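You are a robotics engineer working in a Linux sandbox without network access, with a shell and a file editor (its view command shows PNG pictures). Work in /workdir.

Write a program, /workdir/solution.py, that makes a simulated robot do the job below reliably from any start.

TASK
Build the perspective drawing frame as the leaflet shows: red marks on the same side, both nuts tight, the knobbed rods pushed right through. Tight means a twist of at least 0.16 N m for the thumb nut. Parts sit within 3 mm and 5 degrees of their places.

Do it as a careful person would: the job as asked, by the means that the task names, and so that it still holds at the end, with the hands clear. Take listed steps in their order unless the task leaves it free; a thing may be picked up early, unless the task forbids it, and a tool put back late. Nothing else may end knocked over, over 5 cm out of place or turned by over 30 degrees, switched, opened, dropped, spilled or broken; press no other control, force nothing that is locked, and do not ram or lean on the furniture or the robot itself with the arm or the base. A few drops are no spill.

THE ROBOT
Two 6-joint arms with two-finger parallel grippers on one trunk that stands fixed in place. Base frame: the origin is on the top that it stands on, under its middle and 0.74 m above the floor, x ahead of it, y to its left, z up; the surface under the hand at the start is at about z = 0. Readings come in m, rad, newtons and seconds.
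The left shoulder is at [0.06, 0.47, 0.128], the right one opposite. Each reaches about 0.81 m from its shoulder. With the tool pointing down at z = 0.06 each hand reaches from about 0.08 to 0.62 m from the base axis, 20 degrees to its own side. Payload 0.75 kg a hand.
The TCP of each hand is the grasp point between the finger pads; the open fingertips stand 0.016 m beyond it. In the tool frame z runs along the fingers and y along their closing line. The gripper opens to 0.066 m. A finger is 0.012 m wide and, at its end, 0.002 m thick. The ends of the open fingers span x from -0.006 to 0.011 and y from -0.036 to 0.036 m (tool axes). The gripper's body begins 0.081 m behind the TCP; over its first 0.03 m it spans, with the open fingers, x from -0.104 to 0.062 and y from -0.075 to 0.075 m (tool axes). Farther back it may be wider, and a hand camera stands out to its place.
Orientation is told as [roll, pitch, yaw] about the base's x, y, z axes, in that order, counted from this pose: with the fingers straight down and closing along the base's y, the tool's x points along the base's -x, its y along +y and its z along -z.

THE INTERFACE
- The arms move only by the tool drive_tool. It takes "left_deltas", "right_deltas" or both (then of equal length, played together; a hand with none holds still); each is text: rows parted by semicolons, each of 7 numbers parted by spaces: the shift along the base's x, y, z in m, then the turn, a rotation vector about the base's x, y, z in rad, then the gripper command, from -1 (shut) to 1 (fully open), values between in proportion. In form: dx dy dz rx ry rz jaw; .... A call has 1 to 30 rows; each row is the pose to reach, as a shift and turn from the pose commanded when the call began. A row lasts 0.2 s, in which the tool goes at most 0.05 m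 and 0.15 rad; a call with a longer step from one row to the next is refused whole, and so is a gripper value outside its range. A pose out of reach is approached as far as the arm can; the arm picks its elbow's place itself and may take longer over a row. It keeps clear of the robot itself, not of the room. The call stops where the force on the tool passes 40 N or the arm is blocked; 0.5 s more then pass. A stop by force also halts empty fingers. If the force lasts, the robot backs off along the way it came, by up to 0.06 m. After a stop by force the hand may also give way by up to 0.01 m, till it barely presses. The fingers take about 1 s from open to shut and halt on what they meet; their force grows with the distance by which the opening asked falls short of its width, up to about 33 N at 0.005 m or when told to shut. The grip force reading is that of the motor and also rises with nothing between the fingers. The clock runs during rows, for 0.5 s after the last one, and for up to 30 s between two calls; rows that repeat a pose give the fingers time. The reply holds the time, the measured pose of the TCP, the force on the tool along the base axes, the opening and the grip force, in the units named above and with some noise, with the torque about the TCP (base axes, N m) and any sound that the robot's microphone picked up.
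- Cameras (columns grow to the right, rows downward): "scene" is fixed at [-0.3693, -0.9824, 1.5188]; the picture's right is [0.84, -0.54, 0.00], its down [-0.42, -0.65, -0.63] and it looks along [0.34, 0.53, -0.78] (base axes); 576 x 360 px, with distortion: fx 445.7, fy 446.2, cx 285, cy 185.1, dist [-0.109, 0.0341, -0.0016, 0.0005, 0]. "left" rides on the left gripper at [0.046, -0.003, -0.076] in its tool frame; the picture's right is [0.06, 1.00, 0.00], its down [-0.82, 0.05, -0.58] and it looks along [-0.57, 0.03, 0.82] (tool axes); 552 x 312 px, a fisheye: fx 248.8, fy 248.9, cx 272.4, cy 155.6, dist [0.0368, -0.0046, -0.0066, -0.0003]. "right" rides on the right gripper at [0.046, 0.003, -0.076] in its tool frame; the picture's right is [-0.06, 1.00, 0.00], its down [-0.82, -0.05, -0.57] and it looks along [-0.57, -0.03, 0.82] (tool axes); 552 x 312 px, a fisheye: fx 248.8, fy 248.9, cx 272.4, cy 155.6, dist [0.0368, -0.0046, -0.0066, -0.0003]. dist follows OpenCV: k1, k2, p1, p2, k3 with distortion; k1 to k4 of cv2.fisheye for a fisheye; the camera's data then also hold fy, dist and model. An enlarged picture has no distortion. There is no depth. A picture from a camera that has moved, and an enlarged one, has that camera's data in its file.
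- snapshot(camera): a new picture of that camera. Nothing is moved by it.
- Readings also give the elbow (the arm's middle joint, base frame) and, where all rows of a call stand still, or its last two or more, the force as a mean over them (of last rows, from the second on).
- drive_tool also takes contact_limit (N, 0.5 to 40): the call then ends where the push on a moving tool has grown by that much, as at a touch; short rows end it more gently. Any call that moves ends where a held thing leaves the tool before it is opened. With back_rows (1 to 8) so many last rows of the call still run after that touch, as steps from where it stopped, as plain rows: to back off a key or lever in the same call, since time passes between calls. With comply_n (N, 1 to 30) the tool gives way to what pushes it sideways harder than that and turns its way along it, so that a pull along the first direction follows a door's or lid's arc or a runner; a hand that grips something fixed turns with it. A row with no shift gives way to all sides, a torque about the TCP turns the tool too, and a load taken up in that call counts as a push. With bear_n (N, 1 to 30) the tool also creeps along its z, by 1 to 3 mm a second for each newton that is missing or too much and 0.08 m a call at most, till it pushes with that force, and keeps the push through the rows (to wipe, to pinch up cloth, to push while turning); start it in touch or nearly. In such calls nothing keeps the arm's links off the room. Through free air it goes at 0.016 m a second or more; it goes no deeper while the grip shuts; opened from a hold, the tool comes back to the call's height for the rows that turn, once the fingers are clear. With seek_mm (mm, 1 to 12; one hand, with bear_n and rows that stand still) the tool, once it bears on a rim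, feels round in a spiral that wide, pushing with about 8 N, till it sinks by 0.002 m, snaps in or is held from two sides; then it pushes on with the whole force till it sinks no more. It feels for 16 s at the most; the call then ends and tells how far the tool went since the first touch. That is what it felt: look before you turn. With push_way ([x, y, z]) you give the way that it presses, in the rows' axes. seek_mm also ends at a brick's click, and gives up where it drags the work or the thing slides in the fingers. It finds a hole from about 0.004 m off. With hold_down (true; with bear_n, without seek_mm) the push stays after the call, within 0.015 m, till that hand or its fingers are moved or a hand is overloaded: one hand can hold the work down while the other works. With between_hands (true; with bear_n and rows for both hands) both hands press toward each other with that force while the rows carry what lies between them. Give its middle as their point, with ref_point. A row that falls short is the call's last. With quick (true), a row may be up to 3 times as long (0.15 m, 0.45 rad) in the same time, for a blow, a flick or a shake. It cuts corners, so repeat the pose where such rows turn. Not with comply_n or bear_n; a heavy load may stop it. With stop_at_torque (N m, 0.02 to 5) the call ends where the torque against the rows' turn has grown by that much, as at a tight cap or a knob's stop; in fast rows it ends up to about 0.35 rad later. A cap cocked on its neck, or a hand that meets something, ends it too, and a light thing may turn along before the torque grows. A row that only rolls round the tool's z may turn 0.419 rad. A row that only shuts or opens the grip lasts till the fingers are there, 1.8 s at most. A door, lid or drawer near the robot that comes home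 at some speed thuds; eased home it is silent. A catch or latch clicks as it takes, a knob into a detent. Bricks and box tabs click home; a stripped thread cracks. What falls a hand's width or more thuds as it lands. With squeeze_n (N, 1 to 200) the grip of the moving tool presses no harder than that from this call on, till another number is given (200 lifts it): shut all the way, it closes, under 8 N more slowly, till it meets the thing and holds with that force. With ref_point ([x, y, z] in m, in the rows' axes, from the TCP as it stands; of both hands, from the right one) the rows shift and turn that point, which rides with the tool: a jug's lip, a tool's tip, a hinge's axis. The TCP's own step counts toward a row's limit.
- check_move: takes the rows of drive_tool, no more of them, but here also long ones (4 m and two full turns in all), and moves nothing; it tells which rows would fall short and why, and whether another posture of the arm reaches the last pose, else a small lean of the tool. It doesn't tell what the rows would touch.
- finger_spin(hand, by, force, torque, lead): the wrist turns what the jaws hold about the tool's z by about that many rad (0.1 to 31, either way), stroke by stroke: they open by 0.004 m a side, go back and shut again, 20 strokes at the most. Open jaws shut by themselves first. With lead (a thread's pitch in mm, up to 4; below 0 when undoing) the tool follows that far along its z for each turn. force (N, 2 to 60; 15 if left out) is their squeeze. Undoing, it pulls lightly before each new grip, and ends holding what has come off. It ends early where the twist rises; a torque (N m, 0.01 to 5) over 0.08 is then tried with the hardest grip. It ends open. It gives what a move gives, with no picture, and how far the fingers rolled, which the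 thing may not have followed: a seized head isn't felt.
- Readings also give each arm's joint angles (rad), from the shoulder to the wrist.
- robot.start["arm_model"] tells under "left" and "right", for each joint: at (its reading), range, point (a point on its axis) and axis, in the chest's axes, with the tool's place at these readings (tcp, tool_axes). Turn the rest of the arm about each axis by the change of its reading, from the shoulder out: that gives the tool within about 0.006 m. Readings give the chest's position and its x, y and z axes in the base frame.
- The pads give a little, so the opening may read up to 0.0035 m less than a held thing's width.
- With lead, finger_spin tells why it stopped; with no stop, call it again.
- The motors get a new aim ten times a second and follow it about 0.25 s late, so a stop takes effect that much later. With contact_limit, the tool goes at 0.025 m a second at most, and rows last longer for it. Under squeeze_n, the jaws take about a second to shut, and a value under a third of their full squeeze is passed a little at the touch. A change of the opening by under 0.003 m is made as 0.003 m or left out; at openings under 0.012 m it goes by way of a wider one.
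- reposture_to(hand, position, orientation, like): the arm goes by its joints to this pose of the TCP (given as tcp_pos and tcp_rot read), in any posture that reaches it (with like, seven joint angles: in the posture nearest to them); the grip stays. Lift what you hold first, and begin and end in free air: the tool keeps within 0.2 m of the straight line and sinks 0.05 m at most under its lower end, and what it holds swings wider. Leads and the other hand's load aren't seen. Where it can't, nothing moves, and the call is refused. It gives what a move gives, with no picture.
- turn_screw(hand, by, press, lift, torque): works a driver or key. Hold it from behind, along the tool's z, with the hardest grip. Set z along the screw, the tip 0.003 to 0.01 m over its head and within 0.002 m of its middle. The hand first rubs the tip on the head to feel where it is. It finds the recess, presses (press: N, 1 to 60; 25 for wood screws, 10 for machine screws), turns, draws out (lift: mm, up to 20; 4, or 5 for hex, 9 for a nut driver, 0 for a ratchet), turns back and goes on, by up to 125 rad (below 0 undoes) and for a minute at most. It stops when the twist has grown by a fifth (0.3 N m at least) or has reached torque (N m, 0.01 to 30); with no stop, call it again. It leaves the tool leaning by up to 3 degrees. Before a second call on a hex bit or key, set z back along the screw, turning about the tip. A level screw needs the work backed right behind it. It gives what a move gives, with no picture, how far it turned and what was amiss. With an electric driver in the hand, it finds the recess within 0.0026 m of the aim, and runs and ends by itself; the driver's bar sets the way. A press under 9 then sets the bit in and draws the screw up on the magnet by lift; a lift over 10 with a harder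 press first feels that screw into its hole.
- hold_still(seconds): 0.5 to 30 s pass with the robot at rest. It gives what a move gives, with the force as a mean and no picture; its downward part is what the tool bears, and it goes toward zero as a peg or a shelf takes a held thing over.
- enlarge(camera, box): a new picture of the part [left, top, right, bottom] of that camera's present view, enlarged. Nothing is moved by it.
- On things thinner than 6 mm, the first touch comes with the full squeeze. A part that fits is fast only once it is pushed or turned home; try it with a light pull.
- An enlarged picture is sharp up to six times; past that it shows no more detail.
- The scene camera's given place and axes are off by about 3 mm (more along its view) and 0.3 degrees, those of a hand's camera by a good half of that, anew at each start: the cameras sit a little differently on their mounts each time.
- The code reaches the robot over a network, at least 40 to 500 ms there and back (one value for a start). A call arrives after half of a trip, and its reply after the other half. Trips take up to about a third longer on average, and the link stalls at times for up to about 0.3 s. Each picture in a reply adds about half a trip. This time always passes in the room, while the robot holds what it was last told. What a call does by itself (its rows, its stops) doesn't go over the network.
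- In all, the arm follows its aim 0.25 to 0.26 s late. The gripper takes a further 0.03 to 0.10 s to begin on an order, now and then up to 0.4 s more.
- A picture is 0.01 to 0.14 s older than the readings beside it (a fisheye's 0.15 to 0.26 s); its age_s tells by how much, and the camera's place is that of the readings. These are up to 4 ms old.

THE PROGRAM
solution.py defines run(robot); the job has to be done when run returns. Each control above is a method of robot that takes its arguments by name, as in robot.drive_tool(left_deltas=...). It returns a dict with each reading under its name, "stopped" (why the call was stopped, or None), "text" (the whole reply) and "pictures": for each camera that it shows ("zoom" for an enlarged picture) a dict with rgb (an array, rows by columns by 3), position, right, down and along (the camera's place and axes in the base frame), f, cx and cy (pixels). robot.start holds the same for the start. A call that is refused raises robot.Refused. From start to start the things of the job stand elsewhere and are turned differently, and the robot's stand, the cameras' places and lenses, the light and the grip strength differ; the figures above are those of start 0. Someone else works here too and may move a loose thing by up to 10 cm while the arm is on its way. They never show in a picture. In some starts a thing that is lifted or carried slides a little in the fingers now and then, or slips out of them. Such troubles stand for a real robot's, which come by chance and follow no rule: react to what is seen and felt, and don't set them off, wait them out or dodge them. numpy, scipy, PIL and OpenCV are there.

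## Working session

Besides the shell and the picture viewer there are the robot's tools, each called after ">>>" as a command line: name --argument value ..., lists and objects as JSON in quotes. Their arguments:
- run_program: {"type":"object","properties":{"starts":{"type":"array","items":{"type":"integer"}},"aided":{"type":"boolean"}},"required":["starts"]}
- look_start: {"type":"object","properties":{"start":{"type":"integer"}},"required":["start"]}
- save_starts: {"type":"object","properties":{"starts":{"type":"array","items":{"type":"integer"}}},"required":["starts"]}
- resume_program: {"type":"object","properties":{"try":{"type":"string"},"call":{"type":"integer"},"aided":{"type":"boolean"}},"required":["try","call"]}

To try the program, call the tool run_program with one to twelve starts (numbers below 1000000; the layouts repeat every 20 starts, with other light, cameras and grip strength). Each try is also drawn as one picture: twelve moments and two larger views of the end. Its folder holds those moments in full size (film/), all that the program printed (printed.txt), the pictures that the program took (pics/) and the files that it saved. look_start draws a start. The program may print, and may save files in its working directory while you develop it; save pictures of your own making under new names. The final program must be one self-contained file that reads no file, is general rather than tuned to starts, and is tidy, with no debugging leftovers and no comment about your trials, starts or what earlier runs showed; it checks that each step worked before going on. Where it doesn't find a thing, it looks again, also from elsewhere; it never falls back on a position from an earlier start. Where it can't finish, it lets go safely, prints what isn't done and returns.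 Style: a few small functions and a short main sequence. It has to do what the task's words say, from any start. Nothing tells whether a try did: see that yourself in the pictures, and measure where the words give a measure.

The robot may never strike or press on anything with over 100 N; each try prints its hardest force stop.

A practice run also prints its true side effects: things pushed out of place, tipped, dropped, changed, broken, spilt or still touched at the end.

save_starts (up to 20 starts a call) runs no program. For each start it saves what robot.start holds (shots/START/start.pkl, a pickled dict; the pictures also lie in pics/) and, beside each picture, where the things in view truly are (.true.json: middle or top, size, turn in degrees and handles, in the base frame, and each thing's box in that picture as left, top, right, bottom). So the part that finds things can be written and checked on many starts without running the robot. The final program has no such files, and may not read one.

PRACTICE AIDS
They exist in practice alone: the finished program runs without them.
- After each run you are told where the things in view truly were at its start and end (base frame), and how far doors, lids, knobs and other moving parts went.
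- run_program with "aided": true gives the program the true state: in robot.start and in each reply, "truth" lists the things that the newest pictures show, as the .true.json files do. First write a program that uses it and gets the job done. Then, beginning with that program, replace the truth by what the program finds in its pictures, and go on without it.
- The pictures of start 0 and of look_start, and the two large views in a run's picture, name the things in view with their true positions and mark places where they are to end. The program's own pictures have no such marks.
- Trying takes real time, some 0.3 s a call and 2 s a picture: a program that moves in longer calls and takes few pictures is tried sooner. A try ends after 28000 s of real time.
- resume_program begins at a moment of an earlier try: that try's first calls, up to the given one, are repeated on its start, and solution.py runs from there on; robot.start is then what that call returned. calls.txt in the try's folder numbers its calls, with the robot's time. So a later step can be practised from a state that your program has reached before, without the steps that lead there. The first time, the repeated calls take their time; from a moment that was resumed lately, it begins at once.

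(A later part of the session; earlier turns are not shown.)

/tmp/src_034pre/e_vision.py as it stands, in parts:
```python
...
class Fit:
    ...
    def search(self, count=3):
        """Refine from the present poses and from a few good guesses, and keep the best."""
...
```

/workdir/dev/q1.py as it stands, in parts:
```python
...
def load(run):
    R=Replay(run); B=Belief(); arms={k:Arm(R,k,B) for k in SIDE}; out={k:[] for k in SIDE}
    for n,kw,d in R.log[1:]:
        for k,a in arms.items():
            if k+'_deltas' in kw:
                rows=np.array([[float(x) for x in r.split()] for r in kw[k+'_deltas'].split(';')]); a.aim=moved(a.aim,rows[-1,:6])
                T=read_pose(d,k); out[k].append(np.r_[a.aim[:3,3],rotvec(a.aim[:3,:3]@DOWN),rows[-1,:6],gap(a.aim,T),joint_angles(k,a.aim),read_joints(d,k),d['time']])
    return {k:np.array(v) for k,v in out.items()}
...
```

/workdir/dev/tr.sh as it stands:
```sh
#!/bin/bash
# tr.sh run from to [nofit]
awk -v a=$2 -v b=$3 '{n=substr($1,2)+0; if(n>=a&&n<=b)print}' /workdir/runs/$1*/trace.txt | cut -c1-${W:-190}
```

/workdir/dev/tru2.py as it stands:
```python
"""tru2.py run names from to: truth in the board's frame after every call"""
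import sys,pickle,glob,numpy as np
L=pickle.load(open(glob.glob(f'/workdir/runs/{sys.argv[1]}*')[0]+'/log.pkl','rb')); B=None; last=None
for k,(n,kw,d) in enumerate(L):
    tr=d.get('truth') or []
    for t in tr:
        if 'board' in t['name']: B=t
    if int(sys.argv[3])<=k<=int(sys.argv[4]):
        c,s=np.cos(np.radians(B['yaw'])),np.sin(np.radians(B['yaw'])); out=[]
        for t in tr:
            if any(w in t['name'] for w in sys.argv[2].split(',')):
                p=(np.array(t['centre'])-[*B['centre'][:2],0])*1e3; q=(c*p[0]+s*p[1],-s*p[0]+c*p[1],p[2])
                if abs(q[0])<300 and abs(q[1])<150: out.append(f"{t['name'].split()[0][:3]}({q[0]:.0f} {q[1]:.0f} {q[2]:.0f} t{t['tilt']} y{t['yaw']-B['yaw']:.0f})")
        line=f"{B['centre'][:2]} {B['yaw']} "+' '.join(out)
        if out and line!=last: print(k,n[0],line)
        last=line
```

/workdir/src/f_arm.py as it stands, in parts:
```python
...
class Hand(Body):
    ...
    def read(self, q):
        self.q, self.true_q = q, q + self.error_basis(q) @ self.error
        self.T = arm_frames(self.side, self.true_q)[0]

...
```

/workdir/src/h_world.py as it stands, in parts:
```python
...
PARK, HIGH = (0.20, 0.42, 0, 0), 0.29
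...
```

>>> run_program --starts '[300,301,302,303,306,307,312,314,315,317]' --aided true

```text
start 300: the program ran to its end; ended at 1843 s after 799 calls; force stops 0; side effects: none; picture: runs/034_start300/film.png
truly, at the start (base frame, m): weighted base board middle [0.271, -0.028, 0.019], turned 1.0 degrees; drilled upright middle [0.37, 0.285, 0.09], turned -91.0 degrees; drilled upright middle [0.369, 0.22, 0.09], turned -91.0 degrees; plain grid rod middle [0.298, 0.289, 0.085], turned -91.0 degrees; plain grid rod middle [0.297, 0.244, 0.085], turned -91.0 degrees; plain grid rod middle [0.296, 0.199, 0.085], turned -91.0 degrees; sight post middle [0.213, 0.323, 0.031], turned -69.0 degrees; peep sight middle [0.297, 0.151, 0.043], turned -91.0 degrees; knobbed grid rod middle [0.34, -0.386, 0.02], turned 170.0 degrees; knobbed grid rod middle [0.389, -0.394, 0.02], turned 170.0 degrees; head rail middle [0.145, -0.246, 0.008], turned 132.0 degrees; thumb nut middle [0.443, -0.135, 0.009], turned 166.0 degrees; thumb nut middle [0.472, -0.278, 0.009], turned -139.0 degrees; drilled stand middle [0.334, 0.215, 0.015], turned -91.0 degrees; notched rest middle [0.365, -0.387, 0.012], turned -99.0 degrees; leaflet middle [0.622, -0.149, 0.133], turned -95.0 degrees
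truly, at the end (base frame, m): weighted base board middle [0.215, -0.038, 0.019], turned -99.0 degrees; drilled upright middle [0.265, -0.138, 0.097], turned -99.0 degrees; drilled upright middle [0.293, 0.042, 0.097], turned -101.0 degrees; plain grid rod middle [0.295, -0.01, 0.092], turned -166.0 degrees; plain grid rod middle [0.289, -0.05, 0.092], turned 141.0 degrees; plain grid rod middle [0.283, -0.09, 0.092], turned -160.0 degrees; sight post middle [0.141, -0.026, 0.042], turned -99.0 degrees; peep sight middle [0.14, -0.027, 0.085], turned -100.0 degrees; knobbed grid rod middle [0.278, -0.053, 0.116], turned 171.0 degrees; knobbed grid rod middle [0.278, -0.053, 0.076], turned 171.0 degrees; head rail middle [0.284, -0.049, 0.165], turned -99.0 degrees; thumb nut middle [0.293, 0.042, 0.181], turned 58.0 degrees; thumb nut middle [0.265, -0.138, 0.181], turned -88.0 degrees; notched rest middle [0.364, -0.387, 0.012], turned -100.0 degrees; drilled stand middle [0.333, 0.216, 0.015], turned -91.0 degrees

start 301: the program ran to its end; ended at 1530 s after 734 calls; force stops 0; side effects: none; picture: runs/034_start301/film.png
truly, at the start (base frame, m): weighted base board middle [0.309, 0.025, 0.019], turned -92.0 degrees; drilled upright middle [0.291, 0.362, 0.09], turned -106.0 degrees; drilled upright middle [0.273, 0.299, 0.09], turned -106.0 degrees; plain grid rod middle [0.222, 0.384, 0.085], turned -106.0 degrees; plain grid rod middle [0.21, 0.341, 0.085], turned -106.0 degrees; plain grid rod middle [0.198, 0.297, 0.085], turned -106.0 degrees; sight post middle [0.371, 0.189, 0.031], turned 121.0 degrees; peep sight middle [0.187, 0.25, 0.043], turned -106.0 degrees; knobbed grid rod middle [0.221, -0.251, 0.02],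 turned 164.0 degrees; knobbed grid rod middle [0.269, -0.264, 0.02], turned 164.0 degrees; head rail middle [0.132, -0.128, 0.008], turned -95.0 degrees; thumb nut middle [0.346, -0.181, 0.009], turned 34.0 degrees; thumb nut middle [0.368, -0.232, 0.009], turned -156.0 degrees; drilled stand middle [0.238, 0.304, 0.015], turned -106.0 degrees; leaflet middle [0.583, 0.017, 0.133], turned -90.0 degrees; notched rest middle [0.246, -0.254, 0.012], turned -106.0 degrees
truly, at the end (base frame, m): weighted base board middle [0.218, 0.029, 0.019], turned -90.0 degrees; drilled upright middle [0.283, -0.062, 0.097], turned -91.0 degrees; drilled upright middle [0.283, 0.119, 0.097], turned -91.0 degrees; plain grid rod middle [0.293, -0.011, 0.092], turned -91.0 degrees; plain grid rod middle [0.293, 0.029, 0.092], turned -61.0 degrees; plain grid rod middle [0.293, 0.069, 0.092], turned -88.0 degrees; sight post middle [0.143, 0.029, 0.042], turned -90.0 degrees; peep sight middle [0.143, 0.029, 0.085], turned 90.0 degrees; knobbed grid rod middle [0.283, 0.024, 0.116], turned 178.0 degrees; knobbed grid rod middle [0.284, 0.024, 0.076], turned 178.0 degrees; head rail middle [0.287, 0.029, 0.165], turned -90.0 degrees; thumb nut middle [0.283, -0.062, 0.181], turned 100.0 degrees; thumb nut middle [0.283, 0.119, 0.182], turned 118.0 degrees; drilled stand middle [0.238, 0.304, 0.015], turned -106.0 degrees; notched rest middle [0.244, -0.254, 0.012], turned -105.0 degrees

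start 302: the program ran to its end; ended at 1414 s after 671 calls; force stops 0; side effects: none; picture: runs/034_start302/film.png
truly, at the start (base frame, m): weighted base board middle [0.334, -0.016, 0.019], turned -81.0 degrees; drilled upright middle [0.275, 0.359, 0.09], turned -57.0 degrees; drilled upright middle [0.31, 0.305, 0.09], turned -57.0 degrees; plain grid rod middle [0.213, 0.322, 0.085], turned -57.0 degrees; plain grid rod middle [0.237, 0.285, 0.085], turned -57.0 degrees; plain grid rod middle [0.262, 0.247, 0.085], turned -57.0 degrees; sight post middle [0.508, 0.033, 0.031], turned 1.0 degrees; peep sight middle [0.29, 0.208, 0.043], turned -57.0 degrees; knobbed grid rod middle [0.334, -0.307, 0.02], turned -171.0 degrees; knobbed grid rod middle [0.384, -0.299, 0.02], turned -171.0 degrees; head rail middle [0.118, -0.235, 0.008], turned 95.0 degrees; thumb nut middle [0.468, -0.188, 0.009], turned 154.0 degrees; thumb nut middle [0.505, -0.277, 0.009], turned 102.0 degrees; notched rest middle [0.359, -0.3, 0.012], turned -81.0 degrees; drilled stand middle [0.284, 0.282, 0.015], turned -57.0 degrees; leaflet middle [0.643, -0.002, 0.133], turned -91.0 degrees
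truly, at the end (base frame, m): weighted base board middle [0.219, 0.007, 0.019], turned -101.0 degrees; drilled upright middle [0.265, -0.095, 0.097], turned -101.0 degrees; drilled upright middle [0.3, 0.084, 0.097], turned -104.0 degrees; plain grid rod middle [0.285, -0.047, 0.092], turned -101.0 degrees; plain grid rod middle [0.292, -0.007, 0.092], turned -52.0 degrees; plain grid rod middle [0.3, 0.032, 0.092], turned -99.0 degrees; sight post middle [0.145, 0.021, 0.042], turned -101.0 degrees; peep sight middle [0.144, 0.021, 0.085], turned -101.0 degrees; knobbed grid rod middle [0.281, -0.01, 0.076], turned 169.0 degrees; knobbed grid rod middle [0.281, -0.01, 0.116], turned 169.0 degrees; head rail middle [0.287, -0.006, 0.165], turned -101.0 degrees; thumb nut middle [0.3, 0.084, 0.181], turned 85.0 degrees; thumb nut middle [0.265, -0.095, 0.181], turned 152.0 degrees; drilled stand middle [0.283, 0.283, 0.015], turned -57.0 degrees; notched rest middle [0.357, -0.3, 0.012], turned -81.0 degrees

start 303: the program ran to its end; ended at 1696 s after 741 calls; force stops 0; side effects: none; picture: runs/034_start303/film.png
truly, at the start (base frame, m): weighted base board middle [0.384, 0.043, 0.019], turned 177.0 degrees; drilled upright middle [0.252, 0.345, 0.09], turned -90.0 degrees; drilled upright middle [0.252, 0.28, 0.09], turned -90.0 degrees; plain grid rod middle [0.18, 0.348, 0.085], turned -90.0 degrees; plain grid rod middle [0.18, 0.303, 0.085], turned -90.0 degrees; plain grid rod middle [0.18, 0.258, 0.085], turned -90.0 degrees; sight post middle [0.47, 0.186, 0.031], turned 11.0 degrees; peep sight middle [0.183, 0.21, 0.043], turned -90.0 degrees; knobbed grid rod middle [0.315, -0.229, 0.02], turned -177.0 degrees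; knobbed grid rod middle [0.365, -0.225, 0.02], turned -177.0 degrees; head rail middle [0.178, -0.237, 0.008], turned -140.0 degrees; thumb nut middle [0.427, -0.106, 0.009], turned 26.0 degrees; thumb nut middle [0.542, -0.184, 0.009], turned -160.0 degrees; notched rest middle [0.339, -0.224, 0.012], turned -86.0 degrees; drilled stand middle [0.217, 0.275, 0.015], turned -90.0 degrees; leaflet middle [0.645, 0.146, 0.133], turned -91.0 degrees
truly, at the end (base frame, m): weighted base board middle [0.207, 0.025, 0.019], turned -96.0 degrees; drilled upright middle [0.262, -0.072, 0.097], turned -98.0 degrees; drilled upright middle [0.282, 0.108, 0.097], turned -97.0 degrees; plain grid rod middle [0.281, 0.017, 0.092], turned 173.0 degrees; plain grid rod middle [0.277, -0.022, 0.092], turned -98.0 degrees; plain grid rod middle [0.286, 0.056, 0.092], turned -30.0 degrees; sight post middle [0.132, 0.034, 0.042], turned -96.0 degrees; peep sight middle [0.132, 0.034, 0.085], turned -97.0 degrees; knobbed grid rod middle [0.272, 0.013, 0.076], turned 169.0 degrees; knobbed grid rod middle [0.271, 0.013, 0.116], turned 169.0 degrees; head rail middle [0.276, 0.017, 0.165], turned -96.0 degrees; thumb nut middle [0.262, -0.072, 0.181], turned 44.0 degrees; thumb nut middle [0.282, 0.108, 0.182], turned 125.0 degrees; drilled stand middle [0.216, 0.276, 0.015], turned -90.0 degrees; notched rest middle [0.339, -0.224, 0.012], turned -86.0 degrees

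start 306: the program ran to its end; ended at 1444 s after 655 calls; force stops 0; side effects: none; picture: runs/034_start306/film.png
truly, at the start (base frame, m): weighted base board middle [0.361, -0.023, 0.019], turned -89.0 degrees; drilled upright middle [0.412, 0.36, 0.09], turned -82.0 degrees; drilled upright middle [0.422, 0.295, 0.09], turned -82.0 degrees; plain grid rod middle [0.341, 0.352, 0.085], turned -82.0 degrees; plain grid rod middle [0.347, 0.308, 0.085], turned -82.0 degrees; plain grid rod middle [0.353, 0.263, 0.085], turned -82.0 degrees; sight post middle [0.183, -0.083, 0.031], turned 15.0 degrees; peep sight middle [0.362, 0.216, 0.043], turned -82.0 degrees; knobbed grid rod middle [0.362, -0.316, 0.02], turned -173.0 degrees; knobbed grid rod middle [0.411, -0.309, 0.02], turned -173.0 degrees; head rail middle [0.099, -0.204, 0.008], turned -69.0 degrees; thumb nut middle [0.533, -0.322, 0.009], turned 93.0 degrees; notched rest middle [0.386, -0.31, 0.012], turned -82.0 degrees; drilled stand middle [0.388, 0.285, 0.015], turned -82.0 degrees; leaflet middle [0.64, -0.068, 0.133], turned -88.0 degrees
truly, at the end (base frame, m): weighted base board middle [0.228, 0.019, 0.019], turned -92.0 degrees; drilled upright middle [0.29, -0.074, 0.097], turned -93.0 degrees; drilled upright middle [0.295, 0.108, 0.097], turned -94.0 degrees; plain grid rod middle [0.301, -0.023, 0.092], turned -93.0 degrees; plain grid rod middle [0.302, 0.017, 0.092], turned -116.0 degrees; plain grid rod middle [0.304, 0.057, 0.092], turned -92.0 degrees; sight post middle [0.153, 0.021, 0.042], turned -92.0 degrees; peep sight middle [0.152, 0.02, 0.085], turned -92.0 degrees; knobbed grid rod middle [0.293, 0.012, 0.076], turned 178.0 degrees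; knobbed grid rod middle [0.293, 0.012, 0.116], turned 178.0 degrees; head rail middle [0.297, 0.017, 0.165], turned -91.0 degrees; thumb nut middle [0.295, 0.108, 0.181], turned 48.0 degrees; thumb nut middle [0.29, -0.074, 0.181], turned -48.0 degrees; notched rest middle [0.386, -0.31, 0.012], turned -82.0 degrees; drilled stand middle [0.386, 0.286, 0.015], turned -82.0 degrees

start 307: the program ran to its end; ended at 1517 s after 695 calls; force stops 0; side effects: none; picture: runs/034_start307/film.png
truly, at the start (base frame, m): weighted base board middle [0.247, 0.069, 0.019], turned -13.0 degrees; drilled upright middle [0.474, 0.381, 0.09], turned -104.0 degrees; drilled upright middle [0.459, 0.318, 0.09], turned -104.0 degrees; plain grid rod middle [0.405, 0.401, 0.085], turned -104.0 degrees; plain grid rod middle [0.394, 0.358, 0.085], turned -104.0 degrees; plain grid rod middle [0.383, 0.314, 0.085], turned -104.0 degrees; sight post middle [0.258, 0.476, 0.031], turned -57.0 degrees; peep sight middle [0.374, 0.267, 0.043], turned -104.0 degrees; knobbed grid rod middle [0.339, -0.227, 0.02], turned -156.0 degrees; knobbed grid rod middle [0.385, -0.206, 0.02], turned -156.0 degrees; head rail middle [0.146, -0.204, 0.008], turned 105.0 degrees; thumb nut middle [0.46, -0.04, 0.009], turned 31.0 degrees; thumb nut middle [0.476, -0.103, 0.009], turned 148.0 degrees; notched rest middle [0.361, -0.214, 0.012], turned -65.0 degrees; drilled stand middle [0.423, 0.322, 0.015], turned -104.0 degrees; leaflet middle [0.652, 0.062, 0.133], turned -89.0 degrees
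truly, at the end (base frame, m): weighted base board middle [0.242, 0.046, 0.019], turned -87.0 degrees; drilled upright middle [0.311, -0.042, 0.097], turned -88.0 degrees; drilled upright middle [0.303, 0.14, 0.097], turned -90.0 degrees; plain grid rod middle [0.317, 0.049, 0.092], turned -85.0 degrees; plain grid rod middle [0.319, 0.009, 0.092], turned 63.0 degrees; plain grid rod middle [0.315, 0.089, 0.092], turned -89.0 degrees; sight post middle [0.167, 0.042, 0.042], turned 93.0 degrees; peep sight middle [0.166, 0.043, 0.085], turned -87.0 degrees; knobbed grid rod middle [0.307, 0.044, 0.076], turned -178.0 degrees; knobbed grid rod middle [0.307, 0.044, 0.116], turned -178.0 degrees; head rail middle [0.31, 0.05, 0.165], turned -87.0 degrees; thumb nut middle [0.303, 0.14, 0.181], turned -12.0 degrees; thumb nut middle [0.311, -0.042, 0.181], turned 165.0 degrees; drilled stand middle [0.422, 0.322, 0.015], turned -104.0 degrees; notched rest middle [0.359, -0.214, 0.012], turned -66.0 degrees

start 312: the program ran to its end; ended at 2013 s after 855 calls; force stops 0; side effects: none; picture: runs/034_start312/film.png
truly, at the start (base frame, m): weighted base board middle [0.331, -0.044, 0.019], turned -5.0 degrees; drilled upright middle [0.242, 0.326, 0.09], turned -59.0 degrees; drilled upright middle [0.276, 0.271, 0.09], turned -59.0 degrees; plain grid rod middle [0.179, 0.291, 0.085], turned -59.0 degrees; plain grid rod middle [0.202, 0.253, 0.085], turned -59.0 degrees; plain grid rod middle [0.225, 0.215, 0.085], turned -59.0 degrees; sight post middle [0.422, 0.343, 0.031], turned 24.0 degrees; peep sight middle [0.252, 0.175, 0.043], turned -59.0 degrees; knobbed grid rod middle [0.366, -0.337, 0.02], turned -168.0 degrees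; knobbed grid rod middle [0.415, -0.326, 0.02], turned -168.0 degrees; head rail middle [0.089, -0.267, 0.008], turned -66.0 degrees; thumb nut middle [0.483, -0.22, 0.009], turned 176.0 degrees; notched rest middle [0.39, -0.328, 0.012], turned -78.0 degrees; drilled stand middle [0.248, 0.248, 0.015], turned -59.0 degrees; leaflet middle [0.631, -0.023, 0.133], turned -93.0 degrees
truly, at the end (base frame, m): weighted base board middle [0.213, -0.005, 0.019], turned -98.0 degrees; drilled upright middle [0.265, -0.104, 0.097], turned -100.0 degrees; drilled upright middle [0.29, 0.076, 0.097], turned -101.0 degrees; plain grid rod middle [0.282, -0.055, 0.092], turned 16.0 degrees; plain grid rod middle [0.288, -0.015, 0.092], turned 20.0 degrees; plain grid rod middle [0.293, 0.025, 0.092], turned -103.0 degrees; sight post middle [0.139, 0.005, 0.042], turned -98.0 degrees; peep sight middle [0.139, 0.005, 0.085], turned -98.0 degrees; knobbed grid rod middle [0.277, -0.019, 0.076], turned 172.0 degrees; knobbed grid rod middle [0.277, -0.019, 0.116], turned 172.0 degrees; head rail middle [0.281, -0.015, 0.165], turned -98.0 degrees; thumb nut middle [0.265, -0.104, 0.181], turned -2.0 degrees; drilled stand middle [0.247, 0.249, 0.015], turned -59.0 degrees; notched rest middle [0.39, -0.328, 0.012], turned -77.0 degrees

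start 314: the program ran to its end; ended at 1588 s after 756 calls; force stops 0; side effects: none; picture: runs/034_start314/film.png
truly, at the start (base frame, m): weighted base board middle [0.189, 0.087, 0.019], turned -94.0 degrees; drilled upright middle [0.47, 0.31, 0.09], turned -96.0 degrees; drilled upright middle [0.462, 0.246, 0.09], turned -96.0 degrees; plain grid rod middle [0.398, 0.321, 0.085], turned -96.0 degrees; plain grid rod middle [0.393, 0.277, 0.085], turned -96.0 degrees; plain grid rod middle [0.388, 0.232, 0.085], turned -96.0 degrees; sight post middle [0.42, 0.384, 0.031], turned -177.0 degrees; peep sight middle [0.385, 0.184, 0.043], turned -96.0 degrees; knobbed grid rod middle [0.369, -0.232, 0.02], turned 166.0 degrees; knobbed grid rod middle [0.418, -0.244, 0.02], turned 166.0 degrees; head rail middle [0.228, -0.236, 0.008], turned 116.0 degrees; thumb nut middle [0.469, 0.046, 0.009], turned -76.0 degrees; thumb nut middle [0.517, -0.167, 0.009], turned 119.0 degrees; drilled stand middle [0.427, 0.245, 0.015], turned -96.0 degrees; notched rest middle [0.394, -0.235, 0.012], turned -104.0 degrees; leaflet middle [0.618, 0.11, 0.133], turned -92.0 degrees
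truly, at the end (base frame, m): weighted base board middle [0.212, 0.019, 0.019], turned -88.0 degrees; drilled upright middle [0.281, -0.069, 0.097], turned -88.0 degrees; drilled upright middle [0.273, 0.112, 0.097], turned -89.0 degrees; plain grid rod middle [0.289, -0.018, 0.092], turned -88.0 degrees; plain grid rod middle [0.287, 0.022, 0.092], turned -61.0 degrees; plain grid rod middle [0.286, 0.062, 0.092], turned -88.0 degrees; sight post middle [0.137, 0.016, 0.042], turned -87.0 degrees; peep sight middle [0.136, 0.016, 0.085], turned -88.0 degrees; knobbed grid rod middle [0.277, 0.017, 0.116], turned -178.0 degrees; knobbed grid rod middle [0.277, 0.017, 0.076], turned -178.0 degrees; head rail middle [0.281, 0.022, 0.165], turned -87.0 degrees; thumb nut middle [0.273, 0.112, 0.181], turned -60.0 degrees; thumb nut middle [0.281, -0.069, 0.181], turned -175.0 degrees; notched rest middle [0.393, -0.235, 0.012], turned -104.0 degrees; drilled stand middle [0.426, 0.245, 0.015], turned -96.0 degrees

start 315: the program ran to its end; ended at 1856 s after 767 calls; force stops 0; side effects: none; picture: runs/034_start315/film.png
truly, at the start (base frame, m): weighted base board middle [0.205, 0.03, 0.019], turned -90.0 degrees; drilled upright middle [0.318, 0.339, 0.09], turned -127.0 degrees; drilled upright middle [0.279, 0.287, 0.09], turned -127.0 degrees; plain grid rod middle [0.263, 0.385, 0.085], turned -127.0 degrees; plain grid rod middle [0.236, 0.349, 0.085], turned -127.0 degrees; plain grid rod middle [0.208, 0.313, 0.085], turned -127.0 degrees; sight post middle [0.349, 0.417, 0.008], turned -29.0 degrees; peep sight middle [0.181, 0.273, 0.043], turned -127.0 degrees; knobbed grid rod middle [0.18, -0.216, 0.02], turned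 157.0 degrees; knobbed grid rod middle [0.227, -0.235, 0.02], turned 157.0 degrees; head rail middle [0.036, -0.248, 0.008], turned 61.0 degrees; thumb nut middle [0.343, 0.005, 0.009], turned 93.0 degrees; thumb nut middle [0.342, -0.225, 0.009], turned 147.0 degrees; leaflet middle [0.489, 0.044, 0.133], turned -90.0 degrees; drilled stand middle [0.248, 0.304, 0.015], turned -127.0 degrees; notched rest middle [0.205, -0.223, 0.012], turned -112.0 degrees
truly, at the end (base frame, m): weighted base board middle [0.205, 0.03, 0.019], turned -90.0 degrees; drilled upright middle [0.27, -0.061, 0.097], turned -90.0 degrees; drilled upright middle [0.27, 0.121, 0.097], turned -92.0 degrees; plain grid rod middle [0.28, -0.01, 0.092], turned -98.0 degrees; plain grid rod middle [0.28, 0.03, 0.092], turned 23.0 degrees; plain grid rod middle [0.28, 0.07, 0.092], turned -90.0 degrees; sight post middle [0.13, 0.03, 0.042], turned 90.0 degrees; peep sight middle [0.13, 0.031, 0.085], turned 90.0 degrees; knobbed grid rod middle [0.27, 0.025, 0.116], turned -180.0 degrees; knobbed grid rod middle [0.27, 0.025, 0.076], turned 180.0 degrees; head rail middle [0.273, 0.03, 0.165], turned -90.0 degrees; thumb nut middle [0.27, 0.121, 0.181], turned -5.0 degrees; thumb nut middle [0.27, -0.061, 0.181], turned -157.0 degrees; drilled stand middle [0.247, 0.306, 0.015], turned -128.0 degrees; notched rest middle [0.204, -0.223, 0.012], turned -112.0 degrees

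start 317: the program ran to its end; ended at 1870 s after 765 calls; force stops 0; side effects: none; picture: runs/034_start317/film.png
truly, at the start (base frame, m): weighted base board middle [0.357, -0.127, 0.019], turned -82.0 degrees; drilled upright middle [0.417, 0.246, 0.09], turned -88.0 degrees; drilled upright middle [0.419, 0.181, 0.09], turned -88.0 degrees; plain grid rod middle [0.344, 0.247, 0.085], turned -88.0 degrees; plain grid rod middle [0.346, 0.202, 0.085], turned -88.0 degrees; plain grid rod middle [0.347, 0.157, 0.085], turned -88.0 degrees; sight post middle [0.238, 0.137, 0.031], turned 110.0 degrees; peep sight middle [0.351, 0.109, 0.043], turned -88.0 degrees; knobbed grid rod middle [0.302, -0.395, 0.02], turned 167.0 degrees; knobbed grid rod middle [0.351, -0.406, 0.02], turned 167.0 degrees; head rail middle [0.12, -0.185, 0.008], turned 135.0 degrees; thumb nut middle [0.579, -0.403, 0.009], turned 21.0 degrees; thumb nut middle [0.506, -0.466, 0.009], turned 51.0 degrees; notched rest middle [0.327, -0.398, 0.012], turned -102.0 degrees; drilled stand middle [0.384, 0.175, 0.015], turned -88.0 degrees; leaflet middle [0.615, -0.082, 0.133], turned -83.0 degrees
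truly, at the end (base frame, m): weighted base board middle [0.2, -0.025, 0.019], turned -81.0 degrees; drilled upright middle [0.278, -0.105, 0.097], turned -82.0 degrees; drilled upright middle [0.25, 0.074, 0.097], turned -82.0 degrees; plain grid rod middle [0.28, -0.053, 0.092], turned -82.0 degrees; plain grid rod middle [0.268, 0.026, 0.092], turned 11.0 degrees; plain grid rod middle [0.274, -0.014, 0.092], turned -81.0 degrees; sight post middle [0.125, -0.037, 0.042], turned -81.0 degrees; peep sight middle [0.125, -0.037, 0.085], turned -81.0 degrees; knobbed grid rod middle [0.265, -0.021, 0.116], turned -174.0 degrees; knobbed grid rod middle [0.265, -0.02, 0.076], turned -174.0 degrees; head rail middle [0.267, -0.015, 0.165], turned -81.0 degrees; thumb nut middle [0.278, -0.105, 0.181], turned 90.0 degrees; thumb nut middle [0.25, 0.074, 0.182], turned 28.0 degrees; notched rest middle [0.326, -0.397, 0.012], turned -102.0 degrees; drilled stand middle [0.383, 0.176, 0.015], turned -88.0 degrees
```

```bash
cd /workdir; cat > dev/bo.sh <<'EOF'
#!/bin/bash
# bo.sh RUN: troubles and outcome of each start of a batch
cd /workdir; for d in runs/$1*; do echo "== $d $(cat $d/printed.txt | head -3 | cut -c1-150)"; grep "TROUBLE\|GONE\|NOT FOUND\|Error\|TOO HIGH\|REFUSED\|OUT OF\|push_home [^k]\|left the tool" $d/trace.txt | awk '{k=$1; if(k!=l)print; l=k}' | cut -c1-${W:-125} | head -${N:-6}; done
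EOF
chmod +x dev/bo.sh; dev/bo.sh 034; for d in runs/034*; do echo $d $(grep "nut level" $d/trace.txt | awk '{printf "%s ", $NF}'); done; grep -h INSPECT runs/034*/trace.txt | cut -c1-260 | head -4
```

```text
== runs/034_start300 
[286 841s] TROUBLE in install the rail does not go into its seat
== runs/034_start301 
== runs/034_start302 
[34 91s] finds -> leaflet NOT FOUND
[66 201s] finds -> leaflet NOT FOUND
== runs/034_start303 
[61 209s]    r n10 to (170.3 -250.1 28.3) miss (0.0 0.6 3.5)(0.2 -0.2 0.5) F(0.2 -0.9 -1.2) op 0.0 sag(0 0 0 0 0 0) stopped i
[89 263s] stays -> rail GONE
== runs/034_start306 
== runs/034_start307 
[234 567s] TROUBLE in fetch the fingers missed the nut
[263 622s] stays -> nut GONE
== runs/034_start312 
[204 572s] TROUBLE in install the upright does not go into its seat
[742 1697s]    l n32 to (137.3 4.9 107.2) miss (18.2 -11.7 62.3)(-9.4 -3.4 2.7) F(-0.1 0.2 -0.8) op 0.0 sag(0 0 0 0 0 0) stop
[769 1744s] stays -> post GONE
== runs/034_start314 
[219 535s] TROUBLE in install the rail does not go into its seat
[496 1128s] TROUBLE in install the fingers missed the nut
[524 1185s] push_home nut
== runs/034_start315 
[45 160s] finds -> post NOT FOUND
[73 270s] TROUBLE in fetch the nut is not where it was
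[102 334s] stays -> nut GONE
[106 362s] stays -> nut GONE
== runs/034_start317 
[56 213s]    r n7 to (115.7 -181.2 60.3) miss (0.5 0.2 -4.7)(0.1 -0.1 0.1) F(-0.5 1.5 -0.4) op 0.0 sag(0 0 0 0 0 0) stopped i
runs/034_start300 0.0 2.7 0.0 0.1 0.0 0.2 2.6
runs/034_start301 0.0 2.5 0.0 0.3 0.2 0.3 0.0 2.6
runs/034_start302 0.0 2.7 0.0 2.6
runs/034_start303 0.0 2.5 0.0 2.2
runs/034_start306 0.0 2.5 0.0 2.6
runs/034_start307 0.0 2.5 0.0 2.7
runs/034_start312 0.0 2.6 0.0 2.4
runs/034_start314 0.0 2.4 0.0 2.3
runs/034_start315 0.0 2.7 0.0 2.4
runs/034_start317 0.0 2.6 0.0 2.6
[797 1834s] INSPECT upr(-0.3 0.4 -0.0) upr(-0.1 0.1 0.0) rod(-0.3 -0.1 -0.0) rod(-0.6 0.1 -0.1) rod(-0.2 0.3 -0.1) pee(0.1 -0.2 0.1) kno(-0.3 -0.1 -0.1) kno(-0.6 -0.2 0.1) rai(-0.5 1.1 0.1) nut(0.2 -0.0 0.1) nut(0.0 0.0 0.0) pos(0.6 -0.1 0.1)
[732 1521s] INSPECT upr(-0.4 0.3 0.3) upr(-0.0 -0.1 -0.0) rod(-0.5 -0.0 -0.0) rod(3.2 -2.1 -0.1) rod(0.8 1.0 -0.0) pee(0.1 -0.2 0.5) kno(-0.1 0.0 -0.1) kno(-0.1 0.2 -0.1) rai(-0.0 0.1 0.1) nut(0.0 0.1 -0.1) nut(0.0 -0.0 -0.0) pos(0.3 -0.3 -0.2)
[669 1405s] INSPECT upr(-0.4 0.2 0.2) upr(-0.2 -0.1 -0.1) rod(-0.0 -0.0 -0.1) rod(-0.3 0.1 -0.0) rod(0.2 0.1 -0.0) pee(0.1 -0.3 0.1) kno(-0.5 -0.3 -0.0) kno(-0.2 -0.3 -0.2) rai(-0.3 0.9 -0.1) nut(-0.0 -0.1 -0.2) nut(0.0 0.0 0.0) pos(-0.1 -0.2 -0.2)
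[740 1688s] INSPECT upr(-0.3 0.4 0.1) upr(0.3 -0.1 -0.0) rod(-0.3 -0.2 -0.0) rod(-0.5 -0.1 -0.1) rod(-0.1 0.1 -0.0) pee(-0.1 -0.3 0.4) kno(0.5 0.1 0.0) kno(0.1 -0.0 -0.1) rai(0.4 0.1 -0.0) nut(0.0 -0.0 0.0) nut(-0.2 0.2 0.4) pos(0.4 -0.3 -0.3)
```

```bash
cd /workdir; for d in runs/034*; do echo $d; grep "   feel" $d/trace.txt | python3 -c "
import sys,re
o=[]
for l in sys.stdin:
    a,b=re.findall(r'\(([^)]*)\)',l); v=list(map(float,a.split())); f=list(map(float,b.split()))
    import itertools
    rise=max(x-m for x,m in zip(v,itertools.accumulate(v,min)))
    o.append(('S' if 'stopped' in l else 'ok')+f'{len(v)}:{rise:.1f}/{(f[0]**2+f[1]**2)**.5:.0f}N')
print('  ',' '.join(o))"; done; python3 dev/tru2.py 034_start312 nut 840 860 | tail -2
```

```text
runs/034_start300
   ok13:1.2/3N ok17:2.0/5N ok13:0.9/4N S16:3.3/14N S11:2.5/3N ok13:1.8/3N ok13:1.5/3N S16:3.2/9N
runs/034_start301
   ok13:1.3/3N ok17:1.3/5N ok13:2.0/4N S14:3.1/14N ok13:1.0/4N ok18:1.3/2N S4:2.8/11N ok13:1.5/5N S12:2.7/9N
runs/034_start302
   ok13:1.2/4N ok13:1.4/5N ok17:2.5/10N S8:3.2/6N ok13:2.0/3N ok13:1.3/4N S16:2.9/9N
runs/034_start303
   ok13:1.3/4N ok13:1.3/5N S14:2.9/19N S7:3.7/11N ok13:0.7/3N ok13:1.6/4N S16:3.4/15N
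runs/034_start306
   ok13:1.1/2N ok13:1.5/4N S15:3.4/16N ok13:2.5/2N ok13:1.7/4N S17:2.9/9N
runs/034_start307
   ok13:1.8/2N ok13:2.5/6N S11:2.6/9N S8:3.7/6N ok13:1.5/1N ok13:1.3/4N S16:2.7/8N
runs/034_start312
   ok13:2.4/3N ok13:1.8/5N S14:3.6/16N ok13:2.1/4N ok13:1.4/5N S11:3.4/17N
runs/034_start314
   ok13:1.6/3N ok13:2.0/5N S14:3.5/14N ok13:2.0/2N ok13:1.5/4N S12:2.8/8N
runs/034_start315
   ok13:0.9/3N ok17:1.2/5N ok13:1.2/5N S16:3.0/15N ok13:1.5/3N ok16:2.2/4N ok13:1.1/5N ok17:2.1/9N
runs/034_start317
   ok13:0.9/5N ok13:2.0/6N ok18:1.6/6N ok13:1.6/4N S7:2.9/7N ok13:1.7/5N S16:2.6/8N
846 e [0.213, -0.005] -98.0 thu(-91 65 181 t0 y94) thu(91 65 181 t0 y96)
853 e [0.213, -0.005] -98.0 thu(-91 65 181 t0 y94)
```

```bash
cd /workdir; W=130 dev/tr.sh 034_start300 255 286 | grep "look ->\|peck\|enter\|wiggle\|press_home\|TROUBLE\|fetch" | cut -c1-110 | head -30; python3 dev/tru2.py 034_start300 rail,rod 262 285 | cut -c22-170 | awk 'NR%3==1'; echo;  W=130 dev/tr.sh 034_start314 190 219 | grep "look ->\|peck\|enter\|wiggle\|press_home\|TROUBLE\|fetch" | cut -c1-110 | head -30; python3 dev/tru2.py 034_start314 rail,rod 195 218 | cut -c22-170 | awk 'NR%3==1'
```

```text
[258 782s] look -> True off (1.2 -1.7 56.0)(0.1 0.2 -0.2)
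[260 785s] look -> True off (-0.6 0.8 27.8)(0.2 -0.1 0.4)
[262 788s] look -> False off (-1.0 0.7 29.2)(-0.2 -0.2 0.2)
[263 792s] peck -> rail aside (0.0 0.0) False (0.3 -0.1 21.8)
[265 794s] look -> False off (0.6 -0.1 28.8)(-0.0 -1.2 0.1)
[266 798s] peck -> rail aside (0.0 0.0) True (0.1 -0.5 19.1)
[266 798s] enter -> 24 True (0.1 -0.5 19.1)
[268 800s] look -> True off (-3.4 0.4 12.6)(0.7 -0.5 -0.1)
[270 802s] look -> True off (-1.5 -0.3 12.9)(0.8 -0.3 0.1)
[270 802s] wiggle (5, 0.003) at (-1.5 -0.3 12.9)
[273 810s] look -> True off (-3.2 -1.1 12.6)(0.3 -0.4 -0.1)
[273 810s] wiggle (5, 0.006) at (-3.2 -1.1 12.6)
[276 818s] look -> True off (-2.9 -0.6 12.7)(0.3 -0.3 -0.2)
[276 818s] wiggle (8, 0.006) at (-2.9 -0.6 12.7)
[279 826s] look -> True off (-3.7 0.5 13.7)(0.4 -0.3 -0.3)
[279 826s] wiggle (8, 0.003) at (-3.7 0.5 13.7)
[282 835s] look -> True off (-4.0 0.1 13.8)(0.5 -0.2 -0.1)
[284 837s] look -> True off (-1.8 -1.0 14.0)(0.3 -0.3 -0.2)
[284 837s] press_home -> False (-1.8 -1.0 14.0)
[286 841s] TROUBLE in install the rail does not go into its seat
 -99.0 pla(-42 73 92 t2 y-68) pla(-2 73 92 t3 y252) pla(37 73 92 t3 y-68) hea(1 71 195 t0 y0)
 -99.0 pla(-42 73 92 t2 y-68) pla(-2 73 92 t3 y252) pla(37 73 92 t3 y-68) hea(1 70 185 t2 y0)
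 -99.0 pla(-41 73 92 t2 y-68) pla(-1 73 92 t3 y251) pla(37 73 92 t3 y-67) hea(3 68 179 t1 y0)
 -99.0 pla(-40 75 92 t0 y-68) pla(-4 72 92 t4 y247) pla(36 73 92 t4 y-65) hea(-2 70 178 t0 y-1)
 -99.0 pla(-40 75 92 t0 y-68) pla(-3 71 92 t4 y240) pla(38 74 92 t3 y-63) hea(1 70 179 t1 y0)
 -99.0 pla(-40 75 92 t0 y-68) pla(-4 71 92 t5 y240) pla(36 74 92 t4 y-63) hea(-2 69 178 t1 y0)

[193 478s] look -> True off (2.6 -1.7 54.4)(-0.0 -0.4 -0.1)
[195 481s] look -> True off (0.2 1.2 29.5)(0.4 0.0 -0.5)
[198 487s] look -> False off (-1.0 0.9 28.0)(-0.1 0.3 -0.0)
[199 491s] peck -> rail aside (0.0 0.0) True (-0.2 0.7 18.1)
[199 491s] enter -> 24 True (-0.2 0.7 18.1)
[201 493s] look -> True off (-0.6 1.3 13.9)(1.0 0.9 0.1)
[203 495s] look -> True off (-2.0 1.8 13.7)(1.1 1.1 0.1)
[203 495s] wiggle (5, 0.003) at (-2.0 1.8 13.7)
[206 503s] look -> True off (0.9 1.5 14.0)(1.0 -0.4 -0.1)
[206 503s] wiggle (5, 0.006) at (0.9 1.5 14.0)
[209 512s] look -> True off (0.5 1.5 14.1)(1.1 -0.1 0.0)
[209 512s] wiggle (8, 0.006) at (0.5 1.5 14.1)
[212 520s] look -> True off (0.5 3.4 13.7)(0.8 -3.8 0.0)
[212 520s] wiggle (8, 0.003) at (0.5 3.4 13.7)
[215 529s] look -> True off (0.1 0.1 11.4)(0.1 -4.6 -0.1)
[217 531s] look -> True off (1.2 -0.0 11.4)(0.6 -4.7 0.3)
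[217 531s] press_home -> False (1.2 -0.0 11.4)
[219 535s] TROUBLE in install the rail does not go into its seat
-88.0 pla(37 74 92 t2 y-3) pla(3 78 92 t4 y22) pla(-42 71 92 t3 y0) kno(256 148 20 t90 y254) hea(-1 69 195 t0 y0)
-88.0 pla(37 74 92 t2 y-3) pla(3 78 92 t4 y22) pla(-42 71 92 t3 y0) kno(256 148 20 t90 y254) hea(-1 69 183 t0 y0)
-88.0 pla(37 77 92 t3 y-3) pla(2 79 92 t4 y23) pla(-42 71 92 t3 y0) kno(256 148 20 t90 y254) hea(0 69 179 t0 y0)
-88.0 pla(36 79 92 t4 y-1) pla(2 79 92 t4 y24) pla(-42 73 92 t2 y0) kno(256 148 20 t90 y254) hea(-1 70 178 t1 y0)
-88.0 pla(36 79 92 t4 y0) pla(2 80 92 t4 y25) pla(-40 75 92 t0 y0) kno(256 148 20 t90 y254) hea(-0 72 178 t5 y0)
-88.0 pla(36 78 92 t4 y0) pla(-0 74 92 t1 y26) pla(-40 74 92 t0 y0) kno(256 148 20 t90 y254) hea(-1 69 175 t6 y0)
```

```bash
cd /workdir; cat > /tmp/lean.py <<'EOF'
import sys,pickle,glob,re,numpy as np
for d in sorted(glob.glob('/workdir/runs/03[34]_*')):
    tr=open(d+'/trace.txt').read()
    m=re.search(r'\[(\d+) \d+s\] install ===== rail',tr)
    if not m: continue
    k0=int(m.group(1)); L=pickle.load(open(d+'/log.pkl','rb')); B=None; R={}
    for k,(n,kw,r) in enumerate(L[:k0+12]):
        for t in r.get('truth') or []:
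            if 'board' in t['name']: B=t
        for t in r.get('truth') or []:
            if 'plain' in t['name']:
                c,s=np.cos(np.radians(B['yaw'])),np.sin(np.radians(B['yaw'])); p=(np.array(t['centre'])-[*B['centre'][:2],0])*1e3; q=(c*p[0]+s*p[1],-s*p[0]+c*p[1],p[2])
                if abs(q[0])<60 and abs(q[1]-75)<10 and q[2]<95: R[round(q[0]/40)]=f"({q[0]-40*round(q[0]/40):.0f},{q[1]-75:.0f})t{t['tilt']}"
    seg=tr[m.start():]; seg=seg[:seg.index('===== nut')]
    print(d[-12:],*R.values(),'| wiggles',seg.count('wiggle'),'fails',seg.count('TROUBLE'))
EOF
python3 /tmp/lean.py
```

```text
033_start300 (-2,-0)t2 (-1,-1)t2 (-2,2)t3 | wiggles 0 fails 0
033_start302 (-2,-1)t3 (-2,-1)t2 (3,-1)t3 | wiggles 0 fails 0
033_start303 (-1,-1)t1 (3,-1)t2 (1,2)t3 | wiggles 4 fails 0
033_start304 (-3,-1)t3 (1,0)t1 (1,-1)t1 | wiggles 0 fails 0
033_start306 (-2,-2)t3 (4,2)t3 (3,-1)t2 | wiggles 8 fails 2
033_start307 (-3,-2)t3 (-3,3)t3 (-4,-0)t3 | wiggles 2 fails 0
033_start308 (-3,-0)t3 (-2,-1)t2 (4,-1)t3 | wiggles 2 fails 0
033_start315 (1,-2)t1 (2,0)t1 (3,-1)t3 | wiggles 1 fails 0
033_start317 (-2,-1)t1 (1,4)t3 (3,-1)t3 | wiggles 2 fails 0
033_start319 (-2,-2)t3 (0,-1)t1 (4,2)t3 | wiggles 2 fails 0
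034_start300 (-3,-2)t3 (-2,-2)t3 (-2,-2)t2 | wiggles 6 fails 1
034_start301 (-1,-1)t1 (3,-2)t3 (-1,4)t3 | wiggles 2 fails 0
034_start302 (-2,-3)t3 (-1,-1)t1 (3,-2)t3 | wiggles 2 fails 0
034_start303 (-3,-2)t3 (-1,-1)t1 (-2,0)t1 | wiggles 0 fails 0
034_start306 (-2,3)t3 (-2,-1)t1 (-1,3)t3 | wiggles 1 fails 0
034_start307 (-2,-3)t3 (-1,3)t3 (4,4)t4 | wiggles 1 fails 0
034_start312 (-3,-2)t4 (-3,-2)t3 (-1,0)t0 | wiggles 2 fails 0
034_start314 (-3,-1)t2 (3,3)t4 (-2,-4)t3 | wiggles 6 fails 1
034_start315 (-2,-2)t2 (0,3)t3 (-1,-1)t1 | wiggles 0 fails 0
034_start317 (-2,-2)t3 (-2,0)t3 (4,-2)t3 | wiggles 2 fails 0
```

```bash
cd /workdir; W=140 dev/tr.sh 034_start312 176 204 | grep "look ->\|peck\|enter\|wiggle\|press_home\|TROUBLE\|fetch" | cut -c1-120 | head -24; python3 dev/tru2.py 034_start312 upright 178 204 | cut -c1-130 | awk 'NR%3==1'; echo; W=150 dev/tr.sh 034_start314 489 497;  python3 dev/tru2.py 034_start314 nut 486 497 | cut -c1-130
```

```text
[178 512s] look -> True off (1.7 2.0 32.8)(0.4 -0.4 0.3)
[179 516s] peck -> upright aside (0.6 0.6) False (3.3 1.5 25.9)
[183 524s] look -> True off (2.1 -0.2 30.9)(0.1 -0.2 -0.1)
[184 528s] peck -> upright aside (-1.2 0.0) False (1.2 1.8 25.7)
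[187 533s] look -> True off (0.5 0.5 30.8)(0.3 -0.2 0.2)
[191 541s] look -> True off (2.2 0.4 32.3)(0.1 -0.5 -0.0)
[192 545s] peck -> upright aside (1.2 0.0) False (3.0 1.4 23.3)
[196 552s] look -> True off (1.7 0.8 33.5)(0.2 -0.4 0.0)
[197 556s] peck -> upright aside (0.0 -1.2) False (2.7 0.4 25.5)
[201 564s] look -> True off (2.4 1.0 32.2)(0.2 -0.5 0.1)
[202 569s] peck -> upright aside (0.0 1.2) False (2.0 1.6 22.1)
[202 569s] enter -> 24 False (2.0 1.6 22.1)
[202 569s] press_home -> False (2.0 1.6 22.1)
[204 572s] TROUBLE in install the upright does not go into its seat
178 e [0.213, -0.005] -98.0 dri(91 66 131 t1 y0) dri(-282 23 90 t0 y39)
181 d [0.213, -0.005] -98.0 dri(92 66 132 t1 y0) dri(-282 23 90 t0 y39)
184 d [0.213, -0.005] -98.0 dri(91 66 123 t1 y0) dri(-282 23 90 t0 y39)
188 d [0.213, -0.005] -98.0 dri(92 66 129 t0 y0) dri(-282 23 90 t0 y39)
192 d [0.213, -0.005] -98.0 dri(93 67 121 t0 y0) dri(-282 23 90 t0 y39)
195 d [0.213, -0.005] -98.0 dri(91 65 132 t0 y0) dri(-282 23 90 t0 y39)
199 d [0.213, -0.005] -98.0 dri(91 66 131 t1 y0) dri(-282 23 90 t0 y39)
202 d [0.213, -0.005] -98.0 dri(91 66 120 t1 y0) dri(-282 23 90 t0 y39)

[490 1112s]    l n4 to (281.3 109.7 214.2) miss (-0.2 -0.1 1.6)(0.1 0.1 -0.0) F(-2.1 3.1 -3.2) op 39.2 sag(-2 -1 -4 -1 8 -3) 
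[492 1115s]    fit@492 board 0.98x66 moved (0.9 -1.1 0.6)(-0.2 -0.1 0.1) 
[492 1115s]    fit@492 rail 1.00x43 moved (-0.5 0.1 -0.8)(0.1 -0.0 0.1) 
[492 1115s]    fit@492 nut 0.73x134 moved (0.6 -0.5 -0.8)(0.2 0.3 -0.0) 
[493 1118s]    l n9 to (280.6 108.9 193.6) miss (-0.9 -1.1 -3.3)(-0.1 -0.3 0.0) F(0.7 -0.5 2.0) op 50.3 sag(3 -2 8 -4 -6 2) 
[496 1128s]    l n8 to (280.4 107.9 244.6) miss (-0.8 -0.1 0.8)(-0.1 -0.0 -0.1) F(-2.7 5.0 -2.3) op 42.0 sag(3 -2 8 -4 -6 2) 
[496 1128s] TROUBLE in install the fingers missed the nut
[496 1128s] recover keep=True
[497 1130s]    l n4 to (279.6 107.8 290.0) miss (-0.4 -0.8 1.7)(-0.0 0.2 -0.1) F(-3.4 5.0 -4.8) op 42.0 sag(3 3 -3 -4 2 2) 
486 d [0.212, 0.019] -88.0 thu(-91 64 182 t0 y70) thu(90 65 182 t0 y-87)
487 d [0.212, 0.019] -88.0 thu(-91 64 182 t0 y68) thu(90 65 182 t0 y-87)
494 d [0.212, 0.019] -88.0 thu(-91 59 182 t2 y69) thu(90 60 182 t2 y-87)
495 d [0.212, 0.019] -88.0 thu(-91 63 182 t0 y69) thu(90 64 182 t0 y-87)
496 d [0.212, 0.019] -88.0 thu(-91 64 182 t0 y69) thu(90 65 181 t0 y-87)
```

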